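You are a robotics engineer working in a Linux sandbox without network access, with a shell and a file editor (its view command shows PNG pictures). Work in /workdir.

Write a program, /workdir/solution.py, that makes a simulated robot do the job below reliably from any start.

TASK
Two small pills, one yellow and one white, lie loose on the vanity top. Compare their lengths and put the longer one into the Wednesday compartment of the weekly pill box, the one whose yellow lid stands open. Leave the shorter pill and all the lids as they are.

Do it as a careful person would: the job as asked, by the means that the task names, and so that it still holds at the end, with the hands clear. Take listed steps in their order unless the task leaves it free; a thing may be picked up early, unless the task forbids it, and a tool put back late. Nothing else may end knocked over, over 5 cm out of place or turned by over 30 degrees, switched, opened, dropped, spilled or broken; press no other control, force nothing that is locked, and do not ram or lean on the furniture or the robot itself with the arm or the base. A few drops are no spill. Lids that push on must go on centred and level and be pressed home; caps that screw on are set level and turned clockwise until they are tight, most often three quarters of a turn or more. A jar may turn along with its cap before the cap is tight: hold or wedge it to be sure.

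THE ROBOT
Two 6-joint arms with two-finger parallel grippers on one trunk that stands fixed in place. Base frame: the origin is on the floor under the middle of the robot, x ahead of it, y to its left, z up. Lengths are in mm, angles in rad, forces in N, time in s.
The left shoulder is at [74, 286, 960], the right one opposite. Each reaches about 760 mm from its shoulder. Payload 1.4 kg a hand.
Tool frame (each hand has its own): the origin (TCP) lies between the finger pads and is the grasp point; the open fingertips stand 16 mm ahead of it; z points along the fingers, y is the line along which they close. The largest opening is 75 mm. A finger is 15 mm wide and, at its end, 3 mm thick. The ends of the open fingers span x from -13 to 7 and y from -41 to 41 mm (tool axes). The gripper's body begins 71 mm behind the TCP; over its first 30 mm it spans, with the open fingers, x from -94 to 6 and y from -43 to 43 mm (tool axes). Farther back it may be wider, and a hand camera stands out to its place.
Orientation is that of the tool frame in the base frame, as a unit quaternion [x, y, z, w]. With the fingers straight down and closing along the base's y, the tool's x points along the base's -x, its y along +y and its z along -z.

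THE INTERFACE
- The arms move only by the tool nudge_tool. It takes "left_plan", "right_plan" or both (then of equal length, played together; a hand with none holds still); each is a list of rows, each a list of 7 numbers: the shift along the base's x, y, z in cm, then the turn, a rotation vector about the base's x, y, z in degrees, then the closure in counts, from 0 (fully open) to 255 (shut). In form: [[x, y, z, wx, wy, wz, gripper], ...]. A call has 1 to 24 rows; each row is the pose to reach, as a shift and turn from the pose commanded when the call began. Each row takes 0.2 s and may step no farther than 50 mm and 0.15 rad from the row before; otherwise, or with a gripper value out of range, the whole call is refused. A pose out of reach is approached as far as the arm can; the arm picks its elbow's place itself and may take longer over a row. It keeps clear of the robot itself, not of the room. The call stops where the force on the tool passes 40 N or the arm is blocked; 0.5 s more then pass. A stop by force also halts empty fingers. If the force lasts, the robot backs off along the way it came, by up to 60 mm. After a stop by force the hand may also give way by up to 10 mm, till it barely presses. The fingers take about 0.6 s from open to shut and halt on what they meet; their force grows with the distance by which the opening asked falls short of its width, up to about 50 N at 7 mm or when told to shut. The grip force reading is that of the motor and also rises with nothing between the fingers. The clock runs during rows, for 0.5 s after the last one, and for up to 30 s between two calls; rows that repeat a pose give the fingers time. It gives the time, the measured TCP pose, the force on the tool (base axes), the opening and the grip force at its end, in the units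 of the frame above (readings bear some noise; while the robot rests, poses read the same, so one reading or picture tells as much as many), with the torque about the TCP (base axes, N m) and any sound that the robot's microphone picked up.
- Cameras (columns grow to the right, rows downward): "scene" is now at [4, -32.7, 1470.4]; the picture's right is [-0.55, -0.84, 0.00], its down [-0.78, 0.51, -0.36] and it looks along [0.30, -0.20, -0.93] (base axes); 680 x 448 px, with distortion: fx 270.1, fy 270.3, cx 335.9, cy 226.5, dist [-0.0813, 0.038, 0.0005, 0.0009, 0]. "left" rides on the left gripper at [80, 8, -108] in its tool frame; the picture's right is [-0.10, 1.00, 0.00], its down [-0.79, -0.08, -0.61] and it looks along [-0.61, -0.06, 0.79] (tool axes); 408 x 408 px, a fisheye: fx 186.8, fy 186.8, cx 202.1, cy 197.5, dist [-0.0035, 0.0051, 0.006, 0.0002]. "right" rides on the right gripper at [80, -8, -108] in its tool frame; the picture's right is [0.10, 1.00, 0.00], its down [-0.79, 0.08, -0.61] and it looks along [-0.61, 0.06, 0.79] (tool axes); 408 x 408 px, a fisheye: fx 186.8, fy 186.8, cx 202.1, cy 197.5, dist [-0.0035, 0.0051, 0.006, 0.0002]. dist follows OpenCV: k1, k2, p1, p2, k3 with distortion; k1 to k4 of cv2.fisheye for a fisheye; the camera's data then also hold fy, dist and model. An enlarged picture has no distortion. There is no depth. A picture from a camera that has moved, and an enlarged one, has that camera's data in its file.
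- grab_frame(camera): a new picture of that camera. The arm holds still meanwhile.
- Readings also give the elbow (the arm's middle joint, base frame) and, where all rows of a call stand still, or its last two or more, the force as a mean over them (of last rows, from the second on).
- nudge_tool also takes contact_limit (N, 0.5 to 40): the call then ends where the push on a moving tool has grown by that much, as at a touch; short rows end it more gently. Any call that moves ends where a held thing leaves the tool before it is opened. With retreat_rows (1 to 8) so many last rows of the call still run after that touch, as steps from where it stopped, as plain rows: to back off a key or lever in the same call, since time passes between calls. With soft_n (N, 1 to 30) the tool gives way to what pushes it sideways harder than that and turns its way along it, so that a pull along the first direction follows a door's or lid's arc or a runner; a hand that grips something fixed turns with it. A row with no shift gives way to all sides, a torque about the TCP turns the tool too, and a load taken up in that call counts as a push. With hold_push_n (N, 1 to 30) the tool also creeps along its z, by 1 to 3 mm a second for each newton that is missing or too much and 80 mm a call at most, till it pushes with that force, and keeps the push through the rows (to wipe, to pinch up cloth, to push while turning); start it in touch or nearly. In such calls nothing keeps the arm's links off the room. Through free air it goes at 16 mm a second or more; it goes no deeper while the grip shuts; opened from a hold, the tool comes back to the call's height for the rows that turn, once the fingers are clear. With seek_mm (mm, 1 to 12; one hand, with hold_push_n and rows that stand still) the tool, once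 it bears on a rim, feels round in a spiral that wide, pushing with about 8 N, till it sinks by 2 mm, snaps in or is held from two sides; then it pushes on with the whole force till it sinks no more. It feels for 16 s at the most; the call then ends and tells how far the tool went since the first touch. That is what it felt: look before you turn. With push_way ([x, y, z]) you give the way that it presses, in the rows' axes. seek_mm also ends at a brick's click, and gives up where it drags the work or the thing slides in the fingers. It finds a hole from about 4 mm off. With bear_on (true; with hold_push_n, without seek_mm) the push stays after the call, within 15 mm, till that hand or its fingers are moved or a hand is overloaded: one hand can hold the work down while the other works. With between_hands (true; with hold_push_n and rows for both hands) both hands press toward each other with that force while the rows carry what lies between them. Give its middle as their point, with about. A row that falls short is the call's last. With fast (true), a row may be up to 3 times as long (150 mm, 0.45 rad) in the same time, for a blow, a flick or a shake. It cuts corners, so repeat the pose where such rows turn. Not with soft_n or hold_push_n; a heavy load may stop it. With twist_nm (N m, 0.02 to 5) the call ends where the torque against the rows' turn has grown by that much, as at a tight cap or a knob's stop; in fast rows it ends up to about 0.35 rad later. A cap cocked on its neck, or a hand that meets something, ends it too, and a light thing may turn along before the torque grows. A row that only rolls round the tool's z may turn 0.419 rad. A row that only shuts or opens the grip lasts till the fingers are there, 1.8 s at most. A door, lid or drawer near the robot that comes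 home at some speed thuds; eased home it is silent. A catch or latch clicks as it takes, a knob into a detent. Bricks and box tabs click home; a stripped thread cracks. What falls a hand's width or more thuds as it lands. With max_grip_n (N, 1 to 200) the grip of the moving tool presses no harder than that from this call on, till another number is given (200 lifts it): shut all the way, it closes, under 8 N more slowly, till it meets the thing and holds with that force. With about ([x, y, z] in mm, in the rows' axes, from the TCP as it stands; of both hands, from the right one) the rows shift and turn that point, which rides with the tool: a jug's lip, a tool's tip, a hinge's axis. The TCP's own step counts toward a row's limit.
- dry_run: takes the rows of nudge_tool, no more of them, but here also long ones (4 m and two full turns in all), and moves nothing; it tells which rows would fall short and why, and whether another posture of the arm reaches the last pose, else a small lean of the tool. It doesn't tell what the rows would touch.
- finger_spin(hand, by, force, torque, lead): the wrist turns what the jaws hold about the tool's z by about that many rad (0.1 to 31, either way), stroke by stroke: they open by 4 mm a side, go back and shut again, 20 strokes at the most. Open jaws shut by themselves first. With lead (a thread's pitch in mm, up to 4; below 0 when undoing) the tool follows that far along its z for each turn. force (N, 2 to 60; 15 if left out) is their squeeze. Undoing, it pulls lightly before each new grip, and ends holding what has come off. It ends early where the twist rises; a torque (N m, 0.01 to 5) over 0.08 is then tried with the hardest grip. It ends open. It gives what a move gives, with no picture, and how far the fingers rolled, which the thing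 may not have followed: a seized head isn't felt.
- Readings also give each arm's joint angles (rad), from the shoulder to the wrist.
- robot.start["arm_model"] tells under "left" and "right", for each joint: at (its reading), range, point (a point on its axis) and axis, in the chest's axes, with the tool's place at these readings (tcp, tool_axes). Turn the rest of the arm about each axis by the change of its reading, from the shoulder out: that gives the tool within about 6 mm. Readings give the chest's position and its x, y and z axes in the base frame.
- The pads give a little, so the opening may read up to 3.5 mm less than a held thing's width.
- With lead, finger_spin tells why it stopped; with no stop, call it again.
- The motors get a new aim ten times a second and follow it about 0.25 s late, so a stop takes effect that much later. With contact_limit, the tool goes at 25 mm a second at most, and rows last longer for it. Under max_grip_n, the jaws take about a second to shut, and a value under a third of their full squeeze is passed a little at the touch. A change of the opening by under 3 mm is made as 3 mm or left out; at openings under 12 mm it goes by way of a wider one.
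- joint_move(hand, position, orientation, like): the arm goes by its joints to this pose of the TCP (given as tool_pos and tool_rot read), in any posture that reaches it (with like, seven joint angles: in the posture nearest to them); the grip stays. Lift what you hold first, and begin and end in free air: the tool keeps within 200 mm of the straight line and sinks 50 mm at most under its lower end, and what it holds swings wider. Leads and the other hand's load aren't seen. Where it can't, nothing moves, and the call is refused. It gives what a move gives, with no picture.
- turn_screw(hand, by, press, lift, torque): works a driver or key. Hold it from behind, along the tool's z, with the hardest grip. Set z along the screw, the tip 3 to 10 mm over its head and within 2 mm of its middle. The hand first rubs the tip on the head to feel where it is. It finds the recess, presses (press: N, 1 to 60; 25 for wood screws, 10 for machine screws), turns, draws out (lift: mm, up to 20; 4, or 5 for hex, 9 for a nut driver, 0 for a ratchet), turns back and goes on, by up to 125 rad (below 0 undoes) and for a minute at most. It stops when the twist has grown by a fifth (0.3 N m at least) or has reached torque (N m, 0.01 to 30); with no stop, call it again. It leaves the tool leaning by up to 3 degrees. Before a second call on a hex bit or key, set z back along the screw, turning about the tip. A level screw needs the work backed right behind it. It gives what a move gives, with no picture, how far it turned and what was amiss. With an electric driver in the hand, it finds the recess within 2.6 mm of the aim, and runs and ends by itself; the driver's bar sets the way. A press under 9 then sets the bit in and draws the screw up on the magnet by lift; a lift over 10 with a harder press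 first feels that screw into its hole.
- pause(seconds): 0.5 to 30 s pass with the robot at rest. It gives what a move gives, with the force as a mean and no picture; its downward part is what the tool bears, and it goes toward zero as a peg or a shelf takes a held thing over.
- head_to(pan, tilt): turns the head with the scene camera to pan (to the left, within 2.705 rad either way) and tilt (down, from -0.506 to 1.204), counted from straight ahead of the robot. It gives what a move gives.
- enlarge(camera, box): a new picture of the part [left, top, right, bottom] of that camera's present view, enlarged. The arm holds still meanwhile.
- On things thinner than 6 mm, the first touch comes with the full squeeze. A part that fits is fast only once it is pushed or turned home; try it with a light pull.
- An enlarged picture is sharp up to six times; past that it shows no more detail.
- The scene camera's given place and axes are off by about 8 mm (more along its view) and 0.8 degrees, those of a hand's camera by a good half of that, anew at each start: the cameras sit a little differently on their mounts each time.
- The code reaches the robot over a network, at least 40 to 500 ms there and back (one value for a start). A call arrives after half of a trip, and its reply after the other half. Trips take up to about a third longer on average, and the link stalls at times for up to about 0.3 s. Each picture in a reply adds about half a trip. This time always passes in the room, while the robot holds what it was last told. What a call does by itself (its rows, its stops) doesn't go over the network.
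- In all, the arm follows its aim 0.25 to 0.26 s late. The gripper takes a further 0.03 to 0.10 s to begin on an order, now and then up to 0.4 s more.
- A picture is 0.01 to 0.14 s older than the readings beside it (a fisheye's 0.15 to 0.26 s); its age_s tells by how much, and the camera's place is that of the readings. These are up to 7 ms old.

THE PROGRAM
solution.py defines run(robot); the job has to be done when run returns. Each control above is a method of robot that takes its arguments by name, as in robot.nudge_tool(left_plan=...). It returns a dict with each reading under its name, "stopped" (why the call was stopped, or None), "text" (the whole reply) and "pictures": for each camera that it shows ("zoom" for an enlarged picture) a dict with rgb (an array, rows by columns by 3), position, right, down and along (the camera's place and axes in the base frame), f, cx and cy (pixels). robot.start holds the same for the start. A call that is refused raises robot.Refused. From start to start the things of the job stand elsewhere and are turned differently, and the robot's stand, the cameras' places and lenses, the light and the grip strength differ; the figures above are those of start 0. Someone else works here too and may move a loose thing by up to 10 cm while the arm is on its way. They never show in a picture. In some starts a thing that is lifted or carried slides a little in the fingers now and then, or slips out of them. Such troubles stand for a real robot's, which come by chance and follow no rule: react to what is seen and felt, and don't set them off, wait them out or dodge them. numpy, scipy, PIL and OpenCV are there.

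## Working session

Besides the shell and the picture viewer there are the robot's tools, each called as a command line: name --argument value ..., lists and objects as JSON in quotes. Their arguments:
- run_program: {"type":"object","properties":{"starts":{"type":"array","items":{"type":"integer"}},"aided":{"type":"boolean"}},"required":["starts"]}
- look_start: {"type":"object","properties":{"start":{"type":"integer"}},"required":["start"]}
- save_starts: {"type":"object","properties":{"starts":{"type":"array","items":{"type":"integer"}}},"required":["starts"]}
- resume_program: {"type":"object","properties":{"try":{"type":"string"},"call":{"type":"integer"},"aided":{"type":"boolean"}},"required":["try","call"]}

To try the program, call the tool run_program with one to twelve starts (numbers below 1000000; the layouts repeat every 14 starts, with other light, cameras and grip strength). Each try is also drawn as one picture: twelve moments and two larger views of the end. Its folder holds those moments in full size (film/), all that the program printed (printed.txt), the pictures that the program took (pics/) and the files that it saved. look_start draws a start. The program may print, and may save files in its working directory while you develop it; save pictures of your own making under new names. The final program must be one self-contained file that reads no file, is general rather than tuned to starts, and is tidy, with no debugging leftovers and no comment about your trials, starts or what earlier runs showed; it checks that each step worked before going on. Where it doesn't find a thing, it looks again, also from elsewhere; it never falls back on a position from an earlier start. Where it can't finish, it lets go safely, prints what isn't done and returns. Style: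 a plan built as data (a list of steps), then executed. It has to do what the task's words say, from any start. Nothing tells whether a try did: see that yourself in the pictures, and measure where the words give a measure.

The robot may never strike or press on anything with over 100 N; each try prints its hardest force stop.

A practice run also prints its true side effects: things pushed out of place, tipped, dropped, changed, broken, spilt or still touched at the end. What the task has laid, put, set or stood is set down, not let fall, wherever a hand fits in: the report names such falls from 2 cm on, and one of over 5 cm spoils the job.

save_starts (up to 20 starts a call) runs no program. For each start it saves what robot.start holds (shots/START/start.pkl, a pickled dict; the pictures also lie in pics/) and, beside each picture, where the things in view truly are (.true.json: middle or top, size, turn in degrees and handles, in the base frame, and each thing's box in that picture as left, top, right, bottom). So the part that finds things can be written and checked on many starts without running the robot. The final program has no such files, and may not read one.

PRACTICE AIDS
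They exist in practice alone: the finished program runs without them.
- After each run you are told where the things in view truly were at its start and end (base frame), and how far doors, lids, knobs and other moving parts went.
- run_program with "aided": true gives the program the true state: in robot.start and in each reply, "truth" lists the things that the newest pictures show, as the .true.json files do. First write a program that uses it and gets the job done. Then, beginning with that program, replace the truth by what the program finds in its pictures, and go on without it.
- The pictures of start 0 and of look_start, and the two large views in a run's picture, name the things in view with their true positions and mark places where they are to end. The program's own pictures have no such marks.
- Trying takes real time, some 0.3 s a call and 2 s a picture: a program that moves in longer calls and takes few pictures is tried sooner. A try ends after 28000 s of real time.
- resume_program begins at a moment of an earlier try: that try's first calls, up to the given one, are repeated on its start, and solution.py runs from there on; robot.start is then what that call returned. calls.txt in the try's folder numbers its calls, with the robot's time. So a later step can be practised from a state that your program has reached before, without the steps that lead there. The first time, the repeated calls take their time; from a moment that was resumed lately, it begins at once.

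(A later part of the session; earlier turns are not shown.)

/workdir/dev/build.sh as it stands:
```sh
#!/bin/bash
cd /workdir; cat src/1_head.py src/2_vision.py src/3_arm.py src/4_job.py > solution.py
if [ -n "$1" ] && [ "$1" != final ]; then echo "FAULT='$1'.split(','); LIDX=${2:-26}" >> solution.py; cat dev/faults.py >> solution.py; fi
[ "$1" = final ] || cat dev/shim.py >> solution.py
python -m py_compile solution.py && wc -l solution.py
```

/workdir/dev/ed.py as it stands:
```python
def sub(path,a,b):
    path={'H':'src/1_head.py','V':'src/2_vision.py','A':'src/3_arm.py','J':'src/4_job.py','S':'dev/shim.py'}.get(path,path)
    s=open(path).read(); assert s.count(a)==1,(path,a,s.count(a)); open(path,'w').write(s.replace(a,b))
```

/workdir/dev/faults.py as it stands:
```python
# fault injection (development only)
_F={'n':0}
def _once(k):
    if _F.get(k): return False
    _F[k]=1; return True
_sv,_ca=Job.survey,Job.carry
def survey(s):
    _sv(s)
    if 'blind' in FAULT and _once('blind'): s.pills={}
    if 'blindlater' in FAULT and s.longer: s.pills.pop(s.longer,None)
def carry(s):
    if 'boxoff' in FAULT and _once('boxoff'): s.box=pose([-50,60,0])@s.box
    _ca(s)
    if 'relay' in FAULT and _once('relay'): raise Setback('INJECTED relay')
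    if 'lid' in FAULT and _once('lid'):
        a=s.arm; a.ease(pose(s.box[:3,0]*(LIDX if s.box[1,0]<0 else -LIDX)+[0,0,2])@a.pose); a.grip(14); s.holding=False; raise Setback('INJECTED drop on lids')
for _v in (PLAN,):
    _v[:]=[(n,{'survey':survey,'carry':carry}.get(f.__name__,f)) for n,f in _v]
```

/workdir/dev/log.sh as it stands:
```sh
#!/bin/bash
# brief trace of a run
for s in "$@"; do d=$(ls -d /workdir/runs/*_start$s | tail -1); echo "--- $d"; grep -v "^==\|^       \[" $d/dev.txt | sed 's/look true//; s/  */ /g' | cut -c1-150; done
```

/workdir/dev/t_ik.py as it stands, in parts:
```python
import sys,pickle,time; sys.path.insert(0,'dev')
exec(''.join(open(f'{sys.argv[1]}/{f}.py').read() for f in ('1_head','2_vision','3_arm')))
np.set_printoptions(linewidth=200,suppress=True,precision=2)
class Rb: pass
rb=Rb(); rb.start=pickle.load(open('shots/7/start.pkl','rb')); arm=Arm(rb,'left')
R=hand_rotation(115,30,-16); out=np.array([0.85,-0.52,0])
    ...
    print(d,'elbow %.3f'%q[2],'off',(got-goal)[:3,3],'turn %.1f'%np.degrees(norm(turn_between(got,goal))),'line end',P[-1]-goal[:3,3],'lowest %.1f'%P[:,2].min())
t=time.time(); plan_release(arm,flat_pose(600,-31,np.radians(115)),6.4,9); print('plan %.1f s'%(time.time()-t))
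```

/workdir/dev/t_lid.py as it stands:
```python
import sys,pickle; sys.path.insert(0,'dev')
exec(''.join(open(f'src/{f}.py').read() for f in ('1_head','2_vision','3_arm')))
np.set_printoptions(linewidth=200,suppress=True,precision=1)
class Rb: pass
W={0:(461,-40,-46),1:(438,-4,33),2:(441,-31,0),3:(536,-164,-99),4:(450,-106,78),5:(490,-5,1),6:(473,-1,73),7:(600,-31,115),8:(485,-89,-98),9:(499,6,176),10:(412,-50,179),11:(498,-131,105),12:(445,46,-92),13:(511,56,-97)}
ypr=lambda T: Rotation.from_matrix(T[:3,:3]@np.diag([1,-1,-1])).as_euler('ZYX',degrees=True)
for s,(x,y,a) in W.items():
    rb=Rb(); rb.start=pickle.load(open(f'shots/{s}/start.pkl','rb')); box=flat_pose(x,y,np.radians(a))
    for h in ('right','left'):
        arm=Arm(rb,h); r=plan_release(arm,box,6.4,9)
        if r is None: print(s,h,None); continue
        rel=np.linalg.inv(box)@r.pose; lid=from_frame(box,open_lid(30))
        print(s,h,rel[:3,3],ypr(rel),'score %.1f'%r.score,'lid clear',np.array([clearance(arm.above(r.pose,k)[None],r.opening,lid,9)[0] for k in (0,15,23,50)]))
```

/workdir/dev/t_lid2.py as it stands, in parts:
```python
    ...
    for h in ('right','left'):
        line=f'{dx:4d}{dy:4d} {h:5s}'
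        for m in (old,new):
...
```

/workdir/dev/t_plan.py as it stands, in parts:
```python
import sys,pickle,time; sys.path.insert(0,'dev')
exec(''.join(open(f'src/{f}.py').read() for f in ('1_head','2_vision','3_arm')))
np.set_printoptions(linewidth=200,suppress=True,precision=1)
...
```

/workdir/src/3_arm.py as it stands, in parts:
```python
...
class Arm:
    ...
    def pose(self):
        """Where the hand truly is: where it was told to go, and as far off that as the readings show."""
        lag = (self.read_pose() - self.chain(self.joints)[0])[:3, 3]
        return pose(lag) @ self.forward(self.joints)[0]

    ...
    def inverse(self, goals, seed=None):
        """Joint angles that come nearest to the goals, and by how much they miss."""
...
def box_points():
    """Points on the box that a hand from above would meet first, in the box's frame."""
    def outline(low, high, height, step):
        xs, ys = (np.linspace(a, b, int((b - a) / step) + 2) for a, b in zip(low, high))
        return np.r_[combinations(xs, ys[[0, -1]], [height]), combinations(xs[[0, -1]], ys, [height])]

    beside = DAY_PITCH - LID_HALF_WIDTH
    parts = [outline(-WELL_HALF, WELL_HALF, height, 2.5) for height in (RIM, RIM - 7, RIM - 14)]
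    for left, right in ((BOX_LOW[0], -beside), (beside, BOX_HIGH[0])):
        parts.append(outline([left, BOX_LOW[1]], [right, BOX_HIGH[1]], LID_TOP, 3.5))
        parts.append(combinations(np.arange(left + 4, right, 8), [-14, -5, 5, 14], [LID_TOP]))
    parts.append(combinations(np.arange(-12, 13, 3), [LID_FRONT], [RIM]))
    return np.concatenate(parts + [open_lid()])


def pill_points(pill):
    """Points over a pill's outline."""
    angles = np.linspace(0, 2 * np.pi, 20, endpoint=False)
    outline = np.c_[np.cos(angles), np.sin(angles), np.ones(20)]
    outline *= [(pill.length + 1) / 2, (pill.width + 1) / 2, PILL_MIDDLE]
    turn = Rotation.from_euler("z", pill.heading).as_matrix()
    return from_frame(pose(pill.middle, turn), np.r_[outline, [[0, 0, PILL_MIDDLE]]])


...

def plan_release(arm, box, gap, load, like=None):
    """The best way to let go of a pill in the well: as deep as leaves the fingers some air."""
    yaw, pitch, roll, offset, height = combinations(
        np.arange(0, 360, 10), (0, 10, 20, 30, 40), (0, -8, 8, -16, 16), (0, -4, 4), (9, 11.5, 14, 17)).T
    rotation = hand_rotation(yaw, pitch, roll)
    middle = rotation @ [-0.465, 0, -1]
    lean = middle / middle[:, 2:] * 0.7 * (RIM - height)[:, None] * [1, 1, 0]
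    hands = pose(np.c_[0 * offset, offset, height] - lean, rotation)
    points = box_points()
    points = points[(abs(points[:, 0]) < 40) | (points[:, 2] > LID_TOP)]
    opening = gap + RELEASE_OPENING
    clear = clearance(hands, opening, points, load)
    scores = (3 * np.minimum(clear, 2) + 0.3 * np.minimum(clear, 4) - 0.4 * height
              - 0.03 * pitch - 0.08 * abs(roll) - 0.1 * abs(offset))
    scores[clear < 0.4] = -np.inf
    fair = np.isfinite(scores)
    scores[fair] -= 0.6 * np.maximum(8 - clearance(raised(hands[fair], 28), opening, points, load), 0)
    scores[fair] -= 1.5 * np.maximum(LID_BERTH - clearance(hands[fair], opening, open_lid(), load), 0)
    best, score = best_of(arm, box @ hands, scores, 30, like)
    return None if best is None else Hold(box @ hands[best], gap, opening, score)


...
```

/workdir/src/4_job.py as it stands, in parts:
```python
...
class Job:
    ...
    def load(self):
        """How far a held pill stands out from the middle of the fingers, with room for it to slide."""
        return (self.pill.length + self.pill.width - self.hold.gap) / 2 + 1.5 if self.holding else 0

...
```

```bash
cd /workdir && cat > dev/t_lid3.py <<'EOF'
import sys,pickle,json,glob,time; sys.path.insert(0,'dev')
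src=''.join(open(f'src/{f}.py').read() for f in ('1_head','2_vision','3_arm'))
G="(0, 10, 20, 30, 40), (0, -8, 8, -16, 16), (0, -4, 4), (9, 11.5, 14, 17)"
assert G in src
V=[G,"(0, 10, 20, 30, 35, 40), (0, -8, 8, -16, 16), (0, -2, 2, -4, 4), (9, 11.5, 14, 17)",
 "(0, 10, 20, 30, 35, 40), (0, -8, 8, -16, 16, -22, 22), (0, -2, 2, -4, 4), (9, 11.5, 14, 17, 19)"]
M=[]
for v in V: m={}; exec(src.replace(G,v),m); M.append(m)
import numpy as np
from scipy.spatial.transform import Rotation
np.set_printoptions(linewidth=200,suppress=True,precision=1)
class Rb: pass
ypr=lambda T: Rotation.from_matrix(T[:3,:3]@np.diag([1,-1,-1])).as_euler('ZYX',degrees=True)
rb=Rb(); rb.start=pickle.load(open('shots/7/start.pkl','rb'))
for dx,dy in ((0,0),(-10,0),(10,0),(18,0),(0,-12),(12,-12),(25,0)):
    box=M[0]['flat_pose'](600+dx,-31+dy,np.radians(115))
    for h in ('right','left'):
        line=f'{dx:4d}{dy:4d} {h:5s}'
        for m in M:
            arm=m['Arm'](rb,h); t=time.time(); r=m['plan_release'](arm,box,6.4,9.5); t=time.time()-t
            if r is None: line+=' | None'; continue
            rel=np.linalg.inv(box)@r.pose; lid=m['from_frame'](box,m['open_lid'](30))
            a=ypr(rel).round().astype(int)
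            line+=f" | y{rel[1,3]:.0f} z{rel[2,3]:.0f} {a[0]},{a[1]},{a[2]} s{r.score:.1f} lid {m['clearance'](r.pose[None],r.opening,lid,9)[0]:.1f} rim {m['clearance'](rel[None],r.opening,m['box_points'](),9.5)[0]:.1f} el {arm.inverse(r.pose)[0][2]:.2f} t{t:.1f}"
        print(line)
EOF
python3 dev/t_lid3.py; dev/log.sh 63 91 976661 421113 | cut -c1-140
```

```text
   0   0 right | y-0 z17 90,30,0 s-1.9 lid 8.4 rim 1.9 el 0.66 t0.2 | y2 z17 90,30,0 s-1.9 lid 6.7 rim 1.9 el 0.70 t0.4 | y2 z17 90,30,0 s-1.9 lid 6.7 rim 1.9 el 0.70 t0.6
   0   0 left  | y-1 z17 0,30,-16 s-7.3 lid 5.5 rim 2.0 el 0.45 t0.3 | y-3 z17 0,35,-16 s-5.7 lid 7.2 rim 1.1 el 0.80 t0.5 | y-1 z19 0,35,-16 s-5.0 lid 5.8 rim 1.6 el 0.81 t0.9
 -10   0 right | y-0 z17 90,30,0 s-1.3 lid 8.4 rim 1.9 el 0.80 t0.2 | y-0 z17 90,30,0 s-1.3 lid 8.4 rim 1.9 el 0.80 t0.4 | y-0 z17 90,30,0 s-1.3 lid 8.4 rim 1.9 el 0.80 t0.6
 -10   0 left  | y-5 z17 0,30,-16 s-3.1 lid 8.9 rim 2.1 el 0.61 t0.2 | y-3 z17 0,30,-16 s-3.0 lid 7.2 rim 1.9 el 0.64 t0.3 | y-3 z17 0,30,-16 s-3.0 lid 7.2 rim 1.9 el 0.64 t0.6
  10   0 right | y-5 z17 70,30,-16 s-6.9 lid 5.7 rim 0.9 el 0.70 t0.3 | y-5 z17 90,35,0 s-2.8 lid 6.5 rim 1.7 el 0.81 t0.3 | y-2 z19 90,35,0 s-2.5 lid 5.8 rim 2.2 el 0.83 t0.5
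  10   0 left  | None | y-3 z17 0,35,-16 s-5.8 lid 7.2 rim 1.1 el 0.66 t0.5 | y-1 z19 0,35,-16 s-5.0 lid 5.8 rim 1.6 el 0.68 t0.8
  18   0 right | y-5 z17 70,30,-16 s-9.1 lid 5.7 rim 0.9 el 0.55 t0.4 | y-5 z17 90,35,0 s-2.9 lid 6.5 rim 1.7 el 0.70 t0.3 | y-2 z19 90,35,0 s-2.6 lid 5.8 rim 2.2 el 0.73 t0.6
  18   0 left  | None | y-3 z17 0,35,-16 s-7.6 lid 7.2 rim 1.1 el 0.51 t0.6 | y-1 z19 0,35,-16 s-6.2 lid 5.8 rim 1.6 el 0.54 t1.0
   0 -12 right | y-0 z17 90,30,0 s-1.3 lid 8.4 rim 1.9 el 0.75 t0.2 | y-0 z17 90,30,0 s-1.3 lid 8.4 rim 1.9 el 0.75 t0.3 | y-0 z17 90,30,0 s-1.3 lid 8.4 rim 1.9 el 0.75 t0.5
   0 -12 left  | None | y-3 z17 0,35,-16 s-5.7 lid 7.2 rim 1.1 el 0.70 t0.5 | y-1 z19 0,35,-16 s-5.0 lid 5.8 rim 1.6 el 0.72 t0.8
  12 -12 right | y-0 z17 100,30,8 s-4.3 lid 6.0 rim 1.5 el 0.62 t0.3 | y-5 z17 90,35,0 s-2.8 lid 6.5 rim 1.7 el 0.85 t0.3 | y-2 z19 90,35,0 s-2.5 lid 5.8 rim 2.2 el 0.87 t0.5
  12 -12 left  | None | y-1 z17 0,35,-16 s-8.4 lid 5.4 rim 1.1 el 0.51 t0.6 | y-3 z19 0,40,-16 s-6.8 lid 7.3 rim 1.0 el 0.82 t1.1
  25   0 right | y-5 z17 90,40,0 s-13.1 lid 0.9 rim 0.9 el 0.91 t0.3 | y-5 z17 90,35,0 s-5.2 lid 6.5 rim 1.7 el 0.58 t0.4 | y-2 z19 90,35,0 s-3.7 lid 5.8 rim 2.2 el 0.62 t0.7
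  25   0 left  | None | None | y-3 z19 0,40,-16 s-6.8 lid 7.3 rim 1.0 el 0.74 t1.0
--- /workdir/runs/030_start63
 box [609.4 -25.9] 114.6 ['w [497.9 8.3 803. ] h79 8.4x7.6', 'y [507.6 232.1 803. ] h56 15.9x8.0'] head [ 13.9 -0.6 -15.9]
 left hold [507.6 232.1 800. ] [-123.6 0. 0. ] in box [121.8 0. 0. ] gap 8.0 open 16.0 score 15.1
 tips [ 6.3 -1.2 -10.1]
 #26 grip 16.0 -> 16.0 0.1
 #27 [514.4 237. 880. ] miss [ 7.7 5.6 -0.8] 4.8 vs [ -7.9 -2.9 -80. ] gap 16.0 box -
 #31 [507.2 232.3 832.7] miss [0.3 0.8 0.3] 0.4 vs [ -0.1 0.3 -32.7] gap 16.0 box -
 #33 [507.3 232. 813.6] miss [ 0.2 -0.2 -0.2] 0.1 vs [ 0.2 0.1 -13.6] gap 16.0 box -
 left hold [507.5 232.2 800. ] [-122.2 0. 0. ] in box [123.2 0. 0. ] gap 8.0 open 16.0 score 15.2
 #35 [509. 231.6 800.8] miss [-0.1 -0.5 0.2] 0.6 vs [-0.3 -1.6 -0.8] gap 16.0 box -
 #36 grip 0.0 -> 6.4 8.7
 #40 [550.4 127.2 822.1] miss [-1.9 2. -0.1] 1.1 vs [139.3 28.9 -81.5] gap 6.4
 #43 [603. -24.8 853.7] miss [-5. 0.7 -2.5] 0.1 vs [-15.1 -0.8 -35.3] gap 6.4
 #46 [606.9 -20.1 833.4] miss [-1. 7. -5.3] 1.2 vs [ -2.7 0. -18.1] gap 6.4 box [609.7 -26. ] 114.6
 #49 [605.1 -35.7 844.7] miss [-0.6 -7.3 4.1] 1.0 vs [-19.7 -3. -22.4] gap 6.4 box [609.9 -26.5] 114.7
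 #52 [606.5 -26.5 841.9] miss [-0. 4. -2.9] 0.4 vs [-11. 2.3 -22.6] gap 6.4 box [609.8 -26.2] 114.7
 #59 [608.4 -29.9 832.2] miss [ 0.3 -0.5 0.3] 0.2 vs [ -9.8 -0.3 -12.4] gap 6.4 box [609.8 -26.1] 114.7
 #65 [608.6 -28.6 834.7] miss [ 0.3 -0.8 1.2] 0.1 vs [-10.2 1.2 -14.9] gap 6.4 box [609.8 -26.1] 114.6
 left hold [610.7 -26. 817. ] [114.6 30. -16. ] in box [ 0. 30. -16.] gap 6.4 open 10.4 score -5.3
 #67 [611.5 -30.6 824.5] miss [-0.3 -3.8 2.4] 0.7 vs [-7.7 -0. -4.4] gap 6.4 box [610. -26.3] 114.7
 #69 [611.1 -25.9 812. ] miss [ 0.4 -0.4 -0.2] 0.4 vs [ 2.4 -0.8 4.3] gap 6.4 box [610.3 -27. ] 114.8
 #71 [610.7 -26.3 815.4] miss [0.4 0.7 0.1] 0.3 vs [ 0.5 -0.6 1.4] gap 6.4 box [609.4 -26.3] 114.9
 #72 grip 10.4 -> 10.4 0.0
 #78 [559.7 -17.9 897.8] miss [-0.6 -1.4 -0.7] 0.5 vs [ 183.9 -177.4 -97.8] gap 10.4 box [608.7 -25.6] 114.7
--- /workdir/runs/030_start91
 box [614.2 -29.9] 114.2 ['w [502.6 5.2 803. ] h91 8.4x7.7', 'y [515. 228.4 803. ] h56 15.8x8.1'] head [ 4.6 -0.2 -5.2]
 left hold [515.6 229.4 800.8] [-123.8 8. 0. ] in box [122. 8. 0.] gap 8.1 open 16.1 score 15.0
 tips [ 3.2 2.3 -2.7]
 #25 grip 16.1 -> 17.0 0.1
 #26 [529.9 230.5 883.7] miss [14.8 1.6 0.4] 5.2 vs [-20.3 -11.2 -80.8] gap 17.0 box -
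 #31 [515.2 229.4 884.3] miss [-0.2 0.3 0.2] 0.2 vs [-11.5 0.3 -82.6] gap 17.0 box -
 #34 [515.2 231.3 832.5] miss [1. 0.8 0.3] 0.4 vs [ -5.9 1. -31.2] gap 17.0 box -
 #36 [514.8 228.6 813.4] miss [-0.2 -0.7 -0.5] 0.2 vs [ -0.8 0. -12.6] gap 17.0 box -
 #38 [516.3 230.1 815.3] miss [0.3 0.3 0.4] 0.3 vs [ -2.7 -0.5 -14.2] gap 17.0 box -
 left hold [515.5 229.7 800.8] [-122.3 8. 0. ] in box [123.5 8. 0. ] gap 8.1 open 16.1 score 15.0
 #40 [516.5 228.7 801.7] miss [ 0.3 -0.8 0.1] 0.3 vs [ 0.2 -1.3 -0.9] gap 17.0 box -
 #41 grip 0.0 -> 6.5 9.5
 #45 [555.5 125.5 820.9] miss [-3.8 3.2 -1.2] 1.0 vs [141.8 28.7 -81.6] gap 6.5
 #48 [606.6 -22.2 848.7] miss [-5.9 9.3 -8. ] 1.6 vs [ -6.9 0.4 -33.8] gap 6.5
 #55 [597.6 -24.7 810.2] miss [-2.1 -0.6 -0.1] 1.0 vs [ 13.6 -17.5 -5. ] gap 6.5 box [602.9 -24.1] 113.6
 #57 [603.6 -34. 841.5] miss [ 0.6 -7.8 3.8] 1.0 vs [-20.1 -3.4 -18.3] gap 6.5 box [601.7 -23.2] 113.8
 #60 [603.9 -24.5 842.1] miss [1.6 0.1 0.4] 0.5 vs [-14.1 2.5 -21. ] gap 6.5 box [601.7 -23.3] 113.7
 #63 [602.7 -23.8 831.1] miss [-0.1 -0. -0.1] 0.5 vs [ -7.6 -0.8 -12.6] gap 6.5 box [601.8 -23.5] 113.6
 left hold [606.4 -21.8 817. ] [113.6 30. -16. ] in box [ 0. 30. -16.] gap 6.5 open 10.5 score -2.8
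 #65 [606.9 -23.8 818.6] miss [-0. -0.9 0.1] 0.4 vs [-2.5 -0.3 -0.5] gap 6.5 box [602.5 -24.1] 113.9
 #66 grip 10.5 -> 10.5 0.0
 #73 [553.9 -14.4 901.9] miss [0.2 1.6 0.7] 1.0 vs [ 169.9 -162.8 -125.9] gap 10.5 box [600.8 -22.7] 113.8
--- /workdir/runs/030_start976661
 box [605.3 -39.7] 114.0 ['w [494. -4.6 803. ] h81 8.4x7.7', 'y [506. 219.9 803. ] h57 15.7x8.2'] head [-1.6 0.1 1.9]
 left hold [506. 219.9 800. ] [-122.9 0. 0. ] in box [123.1 0. 0. ] gap 8.2 open 16.2 score 15.1
 tips [-6.2 -0.8 5.4]
 #26 grip 16.2 -> 17.0 0.1
 #27 [511.6 212.9 883.8] miss [ 6.5 -7.1 -0.4] 5.2 vs [ 2.9 -8.5 -83.8] gap 17.0 box -
 #31 [504.8 220.1 832.3] miss [0.3 0.6 0.1] 0.3 vs [ 0.2 1. -32.3] gap 17.0 box -
 #33 [488.9 158.4 825.8] miss [-2. 1.7 -0.5] 0.9 vs [ 0.7 5.2 -25.8] gap 17.0
 #37 [492.6 155.3 830.3] miss [-0.2 -1.1 0.3] 0.7 vs [ 1.4 0.5 -30.3] gap 17.0 box -
 #40 [494.3 156. 814. ] miss [ 0. -0.3 -0.3] 0.1 vs [ -0.2 -0.6 -14. ] gap 17.0 box -
 left hold [493.7 156.2 800. ] [-121.7 0. 0. ] in box [124.2 0. 0. ] gap 8.2 open 16.2 score 15.2
 #42 [495.5 156.3 801.3] miss [0.8 0.6 0.6] 0.5 vs [-1.1 -1.5 -1.3] gap 17.0 box -
 #43 grip 0.0 -> 6.2 10.0
 #47 [528.1 96.5 820.6] miss [-4. -0. -0.9] 1.1 vs [133.3 3.1 -83.5] gap 6.5
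 #50 [598.9 -41.9 860.7] miss [-5.1 -1.3 1.2] 0.7 vs [-21.1 -0.9 -40.1] gap 6.5
 #52 [602.4 -36.9 835. ] miss [-1.7 5.7 -6.7] 1.4 vs [ -5.6 -1.6 -18.7] gap 6.5 box [604.6 -38. ] 114.1
 #56 [601.6 -45.6 843.2] miss [ 0. -2.6 1.2] 0.3 vs [-17.8 -1. -21.1] gap 6.5 box [604.8 -38.3] 114.1
 #63 [602.6 -44. 835.9] miss [-0.2 -3.6 2.1] 0.4 vs [-12.9 -1.1 -15.2] gap 6.5 box [604.7 -38.1] 114.1
 #66 [606. -41.6 838.9] miss [ 2.7 -1.7 6.1] 0.8 vs [-14. 3.7 -16.9] gap 6.5 box [604.7 -37.9] 114.1
 #73 [601.4 -37.2 822.2] miss [-2.3 0.4 -5.3] 1.2 vs [-0.7 -5.8 -7.5] gap 6.5 box [603. -35.] 114.2
 #79 [605.3 -34.1 833.6] miss [0.8 0.6 0.5] 0.1 vs [ -8.2 1.7 -14.6] gap 6.5 box [602.3 -34.3] 114.1
 left hold [606.9 -32.5 817. ] [114.1 30. -16. ] in box [ 0. 30. -16.] gap 6.5 open 10.5 score -2.8
 #81 [607.6 -33.3 814.8] miss [-0. -0.3 -0.5] 0.4 vs [ 0.2 -0.3 2.4] gap 6.5 box [603.2 -35.2] 114.3
 #82 grip 10.5 -> 10.5 0.2
 #89 [553.5 -24.9 900.8] miss [0.1 0.7 0.1] 0.5 vs [ 122.6 -146.1 -100.8] gap 10.5 box [600.9 -32.8] 113.9
--- /workdir/runs/030_start421113
 box [592.1 -35.9] 113.7 ['w [481.4 -0.2 803. ] h77 8.4x7.8', 'y [494. 224.3 803. ] h56 15.7x8.1'] head [ 2.6 -0.2 -3. ]
 left hold [494. 224.3 800. ] [-124.4 0. 0. ] in box [121.9 0. 0. ] gap 8.1 open 16.1 score 15.2
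 tips [-3. 7.9 8.9]
 #25 grip 16.1 -> 15.8 0.1
 #26 [488.1 221.9 882.6] miss [-4.9 -2.4 -0.6] 5.4 vs [ 5.3 3.6 -82.6] gap 15.8 box -
 #29 [493.4 224.9 831. ] miss [ 0.2 0.8 -0. ] 0.1 vs [ -0.7 0.8 -31. ] gap 15.8 box -
 #32 [493.6 223.6 813.6] miss [-0.2 -0.4 0.1] 0.1 vs [ 0.7 0. -13.6] gap 15.8 box -
 left hold [494. 223.9 800. ] [-122. 0. 0.] in box [124.2 0. 0. ] gap 8.1 open 16.1 score 15.2
 #34 [495. 223.9 801. ] miss [ 0.3 -0.1 0.2] 0.7 vs [-0.5 -0.9 -1. ] gap 15.8 box -
 #35 grip 0.0 -> 6.6 10.9
 #39 [530.5 116.2 820.6] miss [-5.4 1. -0.6] 1.1 vs [140.4 23.2 -82. ] gap 6.6
 #42 [584.2 -37.1 855.4] miss [-6.6 -0.5 -2.8] 0.5 vs [-17.3 -2.9 -36.6] gap 6.6
 #49 [578.6 -26.9 816.3] miss [-3.6 2.5 -1.3] 0.9 vs [ 12.3 -11.6 -9.9] gap 6.6 box [584.6 -24.8] 113.7
 #51 [587.3 -30.6 841.5] miss [ 3. -4.6 1.1] 0.4 vs [-17.6 0.5 -18.8] gap 6.6 box [583.9 -25.2] 113.5
 #53 [584.2 -24.9 838.8] miss [0.7 0.8 0.3] 0.1 vs [-10.5 0.9 -19.6] gap 6.6 box [584. -25.3] 113.5
 #57 [585. -27. 833.] miss [-0.5 -1.1 0.2] 0.5 vs [ -9.5 -0.9 -13.7] gap 6.6 box [584.3 -25.7] 113.5
 left hold [588.9 -24. 817. ] [113.5 30. -16. ] in box [ 0. 30. -16.] gap 6.6 open 10.6 score -2.8
 #59 [589.3 -24.6 819. ] miss [ 0.2 0.3 -0.1] 0.4 vs [-1.6 0.5 -1.3] gap 6.6 box [584. -24.8] 113.6
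 #61 [587.4 -23.3 815.5] miss [0. 0.1 0.2] 0.3 vs [ 1.8 -1.3 0.4] gap 6.6 box [583.2 -24. ] 113.6
 #62 grip 10.6 -> 10.6 0.0
 #68 [533.7 -28.9 904.5] miss [-0.8 3.4 -0.4] 1.1 vs [ 193.3 -167.8 -104.5] gap 10.6 box [582. -22.8] 113.3
```

```bash
cd /workdir && python3 - <<'EOF'
import sys; sys.path.insert(0,'dev')
from ed import sub
sub('A',"(0, 10, 20, 30, 40), (0, -8, 8, -16, 16), (0, -4, 4), (9, 11.5, 14, 17)","(0, 10, 20, 30, 35, 40), (0, -8, 8, -16, 16), (0, -2, 2, -4, 4), (9, 11.5, 14, 17)")
EOF
awk 'length>120{print FILENAME": "FNR": "length}' src/*.py; dev/build.sh; python3 dev/t_lid.py
```

```text
1233 solution.py
0 right [ 0.  -1.5 14. ] [-90.  10.   0.] score 0.5 lid clear [ 6.2 11.1 12.9 22.8]
0 left [ 0.5  1.6 17. ] [90.  0. -8.] score -0.8 lid clear [ 9.4  9.4 11.7 21.5]
1 right [ 0.   3.4 11.5] [90.  0.  0.] score 0.8 lid clear [ 7.6  7.6  9.1 18.9]
1 left [ 0.   1.5 14. ] [90. 10. -0.] score 0.5 lid clear [ 7.7 10.3 11.7 21.9]
2 right [ 0.  -1.5 14. ] [-90.  10.   0.] score 0.5 lid clear [ 6.2 11.1 12.9 22.8]
2 left [ 0.   1.5 14. ] [90. 10. -0.] score -0.3 lid clear [ 7.7 10.3 11.7 21.9]
3 right [ 0.  -1.5 14. ] [-90.  10.   0.] score 0.5 lid clear [ 6.2 11.1 12.9 22.8]
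3 left [ 0.8 -1.  17. ] [-80.  40.  16.] score -9.3 lid clear [ 9.7 14.2 17.3 30. ]
4 right [ 0.   3.4 11.5] [90.  0.  0.] score 1.0 lid clear [ 7.6  7.6  9.1 18.9]
4 left [-0.  -0.3 17. ] [90. 30.  0.] score -1.3 lid clear [ 8.4 13.  17.  30.4]
5 right [ 0.  -0.5 14. ] [-90.  20.   0.] score -0.6 lid clear [10.9 10.6 12.9 22.5]
5 left [ 0.   0.5 14. ] [90. 20.  0.] score -0.6 lid clear [ 8.1 11.4 14.1 24.5]
6 right [-0.   0.5 14. ] [90. 20.  0.] score -0.6 lid clear [ 8.1 11.4 14.1 24.5]
6 left [-0.   1.5 14. ] [90. 10.  0.] score -0.3 lid clear [ 7.7 10.3 11.7 21.9]
7 right [ 0.   1.7 17. ] [90. 30. -0.] score -1.9 lid clear [ 6.7 11.3 15.3 28.7]
7 left [-0.6 -2.9 17. ] [ -0.  35. -16.] score -5.7 lid clear [ 7.2  9.5 11.5 16.5]
8 right [ 0.  -1.5 14. ] [-90.  10.   0.] score 0.5 lid clear [ 6.2 11.1 12.9 22.8]
8 left [ 0.   0.3 17. ] [-90.  30.   0.] score -1.3 lid clear [11.1 12.  15.  24.8]
9 right [-0.   0.5 14. ] [90. 20.  0.] score -0.8 lid clear [ 8.1 11.4 14.1 24.5]
9 left [ 0.  -0.5 14. ] [-90.  20.   0.] score -1.1 lid clear [10.9 10.6 12.9 22.5]
10 right [ 0.   3.4 11.5] [90.  0.  0.] score 1.1 lid clear [ 7.6  7.6  9.1 18.9]
10 left [ 0.  -1.5 14. ] [-90.  10.   0.] score 0.3 lid clear [ 6.2 11.1 12.9 22.8]
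11 right [ 0.   1.5 14. ] [90. 10. -0.] score 0.5 lid clear [ 7.7 10.3 11.7 21.9]
11 left [-0.3 -4.9 17. ] [  0.  30. -16.] score -2.8 lid clear [ 8.9 11.6 13.1 17.7]
12 right [ 0.  -0.5 14. ] [-90.  20.   0.] score -0.6 lid clear [10.9 10.6 12.9 22.5]
12 left [ 0.  -1.5 14. ] [-90.  10.   0.] score 0.5 lid clear [ 6.2 11.1 12.9 22.8]
13 right [-0.3 -2.  17. ] [-0. 30. -0.] score -1.4 lid clear [11.6 13.8 13.8 21.1]
13 left [ 0.  -3.5 14. ] [-90.  10.   0.] score -0.6 lid clear [ 7.9 13.1 14.4 23.7]
```

run_program --starts '[421113,976661,63,77,91,105]'

```text
start 421113: the program ran to its end; ended at 178 s after 67 calls; force stops 0; side effects: none; picture: runs/031_start421113/film.png
truly, at the start (base frame, mm): Wednesday well top [600.0, -31.0, 802.0], turned 115.0 degrees; Wednesday lid middle [570.0, -45.0, 842.0], turned to 120.0 degrees (shut 0.0, open 125.0); Sunday lid middle [557.0, 64.0, 824.0], turned to -0.0 degrees (shut 0.0, open 125.0); Saturday lid middle [568.0, 40.0, 824.0], turned to -0.0 degrees (shut 0.0, open 125.0); Friday lid middle [579.0, 16.0, 824.0], turned to -0.0 degrees (shut 0.0, open 125.0); Thursday lid middle [590.0, -7.0, 824.0], turned to -0.0 degrees (shut 0.0, open 125.0); pill box middle [589.0, -8.0, 811.0], turned 115.0 degrees; Tuesday lid middle [612.0, -54.0, 824.0], turned to -0.0 degrees (shut 0.0, open 125.0); Monday lid middle [623.0, -78.0, 824.0], turned to -0.0 degrees (shut 0.0, open 125.0)
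truly, at the end (base frame, mm): fish oil capsule middle [599.0, -30.0, 807.0], turned -64.0 degrees; Wednesday well top [597.0, -29.0, 802.0], turned 115.0 degrees
truly, parts that move: Wednesday lid turns from 0 (shut) to 125 (open) degrees: 120 at the start, 120 to 125 on the way, 125 at the end; Sunday lid turns from 0 (shut) to 125 (open) degrees: -0 at the start, -0 to -0 on the way, -0 at the end; Saturday lid turns from 0 (shut) to 125 (open) degrees: -0 at the start, -0 to -0 on the way, -0 at the end; Friday lid turns from 0 (shut) to 125 (open) degrees: -0 at the start, -0 to -0 on the way, -0 at the end; Thursday lid turns from 0 (shut) to 125 (open) degrees: -0 at the start, -0 to -0 on the way, -0 at the end; Tuesday lid turns from 0 (shut) to 125 (open) degrees: -0 at the start, -0 to -0 on the way, -0 at the end; Monday lid turns from 0 (shut) to 125 (open) degrees: -0 at the start, -0 to -0 on the way, -0 at the end; grooming drawer slides from 0 (shut) to 380 (open) mm: 0 at the start, 0 to 0 on the way, 0 at the end
the white pill is 8 mm long, the yellow pill is 16 mm long
done: the yellow pill is in the Wednesday well

start 976661: the program ran to its end; ended at 171 s after 72 calls; force stops 0; side effects: none; picture: runs/031_start976661/film.png
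truly, at the start (base frame, mm): Wednesday well top [600.0, -31.0, 802.0], turned 115.0 degrees; Wednesday lid middle [570.0, -45.0, 842.0], turned to 120.0 degrees (shut 0.0, open 125.0); Sunday lid middle [557.0, 64.0, 824.0], turned to -0.0 degrees (shut 0.0, open 125.0); Saturday lid middle [568.0, 40.0, 824.0], turned to -0.0 degrees (shut 0.0, open 125.0); Friday lid middle [579.0, 17.0, 824.0], turned to -0.0 degrees (shut 0.0, open 125.0); Thursday lid middle [590.0, -7.0, 824.0], turned to -0.0 degrees (shut 0.0, open 125.0); pill box middle [589.0, -7.0, 811.0], turned 115.0 degrees; Tuesday lid middle [612.0, -54.0, 824.0], turned to -0.0 degrees (shut 0.0, open 125.0); Monday lid middle [623.0, -78.0, 824.0], turned to -0.0 degrees (shut 0.0, open 125.0)
truly, at the end (base frame, mm): fish oil capsule middle [605.0, -33.0, 807.0], turned -61.0 degrees; Wednesday well top [600.0, -31.0, 802.0], turned 115.0 degrees
truly, parts that move: Wednesday lid turns from 0 (shut) to 125 (open) degrees: 120 at the start, 120 to 120 on the way, 120 at the end; Sunday lid turns from 0 (shut) to 125 (open) degrees: -0 at the start, -0 to -0 on the way, -0 at the end; Saturday lid turns from 0 (shut) to 125 (open) degrees: -0 at the start, -0 to -0 on the way, -0 at the end; Friday lid turns from 0 (shut) to 125 (open) degrees: -0 at the start, -0 to -0 on the way, -0 at the end; Thursday lid turns from 0 (shut) to 125 (open) degrees: -0 at the start, -0 to -0 on the way, 0 at the end; Tuesday lid turns from 0 (shut) to 125 (open) degrees: -0 at the start, -0 to -0 on the way, -0 at the end; Monday lid turns from 0 (shut) to 125 (open) degrees: -0 at the start, -0 to -0 on the way, -0 at the end; grooming drawer slides from 0 (shut) to 380 (open) mm: 0 at the start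, 0 to 0 on the way, 0 at the end
the white pill is 8 mm long, the yellow pill is 16 mm long
done: the yellow pill is in the Wednesday well

start 63: the program ran to its end; ended at 259 s after 89 calls; force stops 0; side effects: none; picture: runs/031_start63/film.png
truly, at the start (base frame, mm): Wednesday well top [600.0, -31.0, 802.0], turned 115.0 degrees; Wednesday lid middle [570.0, -45.0, 842.0], turned to 120.0 degrees (shut 0.0, open 125.0); Sunday lid middle [557.0, 64.0, 824.0], turned to -0.0 degrees (shut 0.0, open 125.0); Saturday lid middle [568.0, 40.0, 824.0], turned to -0.0 degrees (shut 0.0, open 125.0); Friday lid middle [579.0, 16.0, 824.0], turned to -0.0 degrees (shut 0.0, open 125.0); Thursday lid middle [590.0, -7.0, 824.0], turned to -0.0 degrees (shut 0.0, open 125.0); pill box middle [589.0, -8.0, 811.0], turned 115.0 degrees; Tuesday lid middle [612.0, -54.0, 824.0], turned to -0.0 degrees (shut 0.0, open 125.0); Monday lid middle [623.0, -78.0, 824.0], turned to -0.0 degrees (shut 0.0, open 125.0)
truly, at the end (base frame, mm): fish oil capsule middle [604.0, -30.0, 807.0], turned -49.0 degrees; Wednesday well top [598.0, -29.0, 802.0], turned 115.0 degrees
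truly, parts that move: Wednesday lid turns from 0 (shut) to 125 (open) degrees: 120 at the start, 120 to 120 on the way, 120 at the end; Sunday lid turns from 0 (shut) to 125 (open) degrees: -0 at the start, -0 to -0 on the way, -0 at the end; Saturday lid turns from 0 (shut) to 125 (open) degrees: -0 at the start, -0 to -0 on the way, -0 at the end; Friday lid turns from 0 (shut) to 125 (open) degrees: -0 at the start, -0 to -0 on the way, -0 at the end; Thursday lid turns from 0 (shut) to 125 (open) degrees: -0 at the start, -0 to -0 on the way, -0 at the end; Tuesday lid turns from 0 (shut) to 125 (open) degrees: -0 at the start, -0 to -0 on the way, 0 at the end; Monday lid turns from 0 (shut) to 125 (open) degrees: -0 at the start, -0 to -0 on the way, -0 at the end; grooming drawer slides from 0 (shut) to 380 (open) mm: 0 at the start, 0 to 0 on the way, 0 at the end
the white pill is 8 mm long, the yellow pill is 16 mm long
done: the yellow pill is in the Wednesday well

start 77: the program ran to its end; ended at 341 s after 142 calls; force stops 0; side effects: none; picture: runs/031_start77/film.png
truly, at the start (base frame, mm): Wednesday well top [600.0, -31.0, 802.0], turned 115.0 degrees; Wednesday lid middle [570.0, -45.0, 842.0], turned to 120.0 degrees (shut 0.0, open 125.0); Sunday lid middle [557.0, 64.0, 824.0], turned to -0.0 degrees (shut 0.0, open 125.0); Saturday lid middle [568.0, 40.0, 824.0], turned to -0.0 degrees (shut 0.0, open 125.0); Friday lid middle [579.0, 17.0, 824.0], turned to -0.0 degrees (shut 0.0, open 125.0); Thursday lid middle [590.0, -7.0, 824.0], turned to -0.0 degrees (shut 0.0, open 125.0); pill box middle [589.0, -7.0, 811.0], turned 115.0 degrees; Tuesday lid middle [612.0, -54.0, 824.0], turned to -0.0 degrees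 (shut 0.0, open 125.0); Monday lid middle [623.0, -78.0, 824.0], turned to -0.0 degrees (shut 0.0, open 125.0)
truly, at the end (base frame, mm): fish oil capsule middle [609.0, -34.0, 807.0], turned 46.0 degrees; Wednesday well top [602.0, -34.0, 802.0], turned 115.0 degrees
truly, parts that move: Wednesday lid turns from 0 (shut) to 125 (open) degrees: 120 at the start, 120 to 120 on the way, 120 at the end; Sunday lid turns from 0 (shut) to 125 (open) degrees: -0 at the start, -0 to -0 on the way, -0 at the end; Saturday lid turns from 0 (shut) to 125 (open) degrees: -0 at the start, -0 to -0 on the way, -0 at the end; Friday lid turns from 0 (shut) to 125 (open) degrees: -0 at the start, -0 to -0 on the way, -0 at the end; Thursday lid turns from 0 (shut) to 125 (open) degrees: -0 at the start, -0 to -0 on the way, -0 at the end; Tuesday lid turns from 0 (shut) to 125 (open) degrees: -0 at the start, -0 to -0 on the way, -0 at the end; Monday lid turns from 0 (shut) to 125 (open) degrees: -0 at the start, -0 to -0 on the way, -0 at the end; grooming drawer slides from 0 (shut) to 380 (open) mm: 0 at the start, 0 to 0 on the way, 0 at the end
the white pill is 8 mm long, the yellow pill is 16 mm long
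could not put it in: the fingertips have missed the well
done: the yellow pill is in the Wednesday well

start 91: the program ran to its end; ended at 210 s after 83 calls; force stops 0; side effects: none; picture: runs/031_start91/film.png
truly, at the start (base frame, mm): Wednesday well top [600.0, -31.0, 802.0], turned 115.0 degrees; Wednesday lid middle [570.0, -45.0, 842.0], turned to 120.0 degrees (shut 0.0, open 125.0); Sunday lid middle [557.0, 64.0, 824.0], turned to -0.0 degrees (shut 0.0, open 125.0); Saturday lid middle [568.0, 40.0, 824.0], turned to -0.0 degrees (shut 0.0, open 125.0); Friday lid middle [579.0, 17.0, 824.0], turned to -0.0 degrees (shut 0.0, open 125.0); Thursday lid middle [590.0, -7.0, 824.0], turned to -0.0 degrees (shut 0.0, open 125.0); pill box middle [589.0, -7.0, 811.0], turned 115.0 degrees; Tuesday lid middle [612.0, -54.0, 824.0], turned to -0.0 degrees (shut 0.0, open 125.0); Monday lid middle [623.0, -78.0, 824.0], turned to -0.0 degrees (shut 0.0, open 125.0)
truly, at the end (base frame, mm): fish oil capsule middle [600.0, -37.0, 807.0], turned -74.0 degrees; Wednesday well top [600.0, -32.0, 802.0], turned 115.0 degrees
truly, parts that move: Wednesday lid turns from 0 (shut) to 125 (open) degrees: 120 at the start, 120 to 122.4 on the way, 122.4 at the end; Sunday lid turns from 0 (shut) to 125 (open) degrees: -0 at the start, -0 to -0 on the way, -0 at the end; Saturday lid turns from 0 (shut) to 125 (open) degrees: -0 at the start, -0 to -0 on the way, -0 at the end; Friday lid turns from 0 (shut) to 125 (open) degrees: -0 at the start, -0 to -0 on the way, -0 at the end; Thursday lid turns from 0 (shut) to 125 (open) degrees: -0 at the start, -0 to -0 on the way, -0 at the end; Tuesday lid turns from 0 (shut) to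 125 (open) degrees: -0 at the start, -0 to -0 on the way, -0 at the end; Monday lid turns from 0 (shut) to 125 (open) degrees: -0 at the start, -0 to -0 on the way, -0 at the end; grooming drawer slides from 0 (shut) to 380 (open) mm: 0 at the start, 0 to 0 on the way, 0 at the end
the white pill is 8 mm long, the yellow pill is 16 mm long
done: the yellow pill is in the Wednesday well

start 105: the program ran to its end; ended at 207 s after 83 calls; force stops 0; side effects: none; picture: runs/031_start105/film.png
truly, at the start (base frame, mm): Wednesday well top [600.0, -31.0, 802.0], turned 115.0 degrees; Wednesday lid middle [570.0, -45.0, 842.0], turned to 120.0 degrees (shut 0.0, open 125.0); Sunday lid middle [557.0, 64.0, 824.0], turned to -0.0 degrees (shut 0.0, open 125.0); Saturday lid middle [568.0, 40.0, 824.0], turned to -0.0 degrees (shut 0.0, open 125.0); Friday lid middle [579.0, 16.0, 824.0], turned to -0.0 degrees (shut 0.0, open 125.0); Thursday lid middle [590.0, -7.0, 824.0], turned to -0.0 degrees (shut 0.0, open 125.0); pill box middle [589.0, -8.0, 811.0], turned 115.0 degrees; Tuesday lid middle [612.0, -54.0, 824.0], turned to -0.0 degrees (shut 0.0, open 125.0); Monday lid middle [623.0, -78.0, 824.0], turned to -0.0 degrees (shut 0.0, open 125.0)
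truly, at the end (base frame, mm): fish oil capsule middle [604.0, -27.0, 807.0], turned -46.0 degrees; Wednesday well top [598.0, -29.0, 802.0], turned 115.0 degrees
truly, parts that move: Wednesday lid turns from 0 (shut) to 125 (open) degrees: 120 at the start, 120 to 120 on the way, 120 at the end; Sunday lid turns from 0 (shut) to 125 (open) degrees: -0 at the start, -0 to -0 on the way, -0 at the end; Saturday lid turns from 0 (shut) to 125 (open) degrees: -0 at the start, -0 to -0 on the way, -0 at the end; Friday lid turns from 0 (shut) to 125 (open) degrees: -0 at the start, -0 to -0 on the way, -0 at the end; Thursday lid turns from 0 (shut) to 125 (open) degrees: -0 at the start, -0 to -0 on the way, -0 at the end; Tuesday lid turns from 0 (shut) to 125 (open) degrees: -0 at the start, -0 to -0 on the way, -0 at the end; Monday lid turns from 0 (shut) to 125 (open) degrees: -0 at the start, -0 to -0 on the way, -0 at the end; grooming drawer slides from 0 (shut) to 380 (open) mm: 0 at the start, 0 to 0 on the way, 0 at the end
the white pill is 8 mm long, the yellow pill is 16 mm long
done: the yellow pill is in the Wednesday well
```

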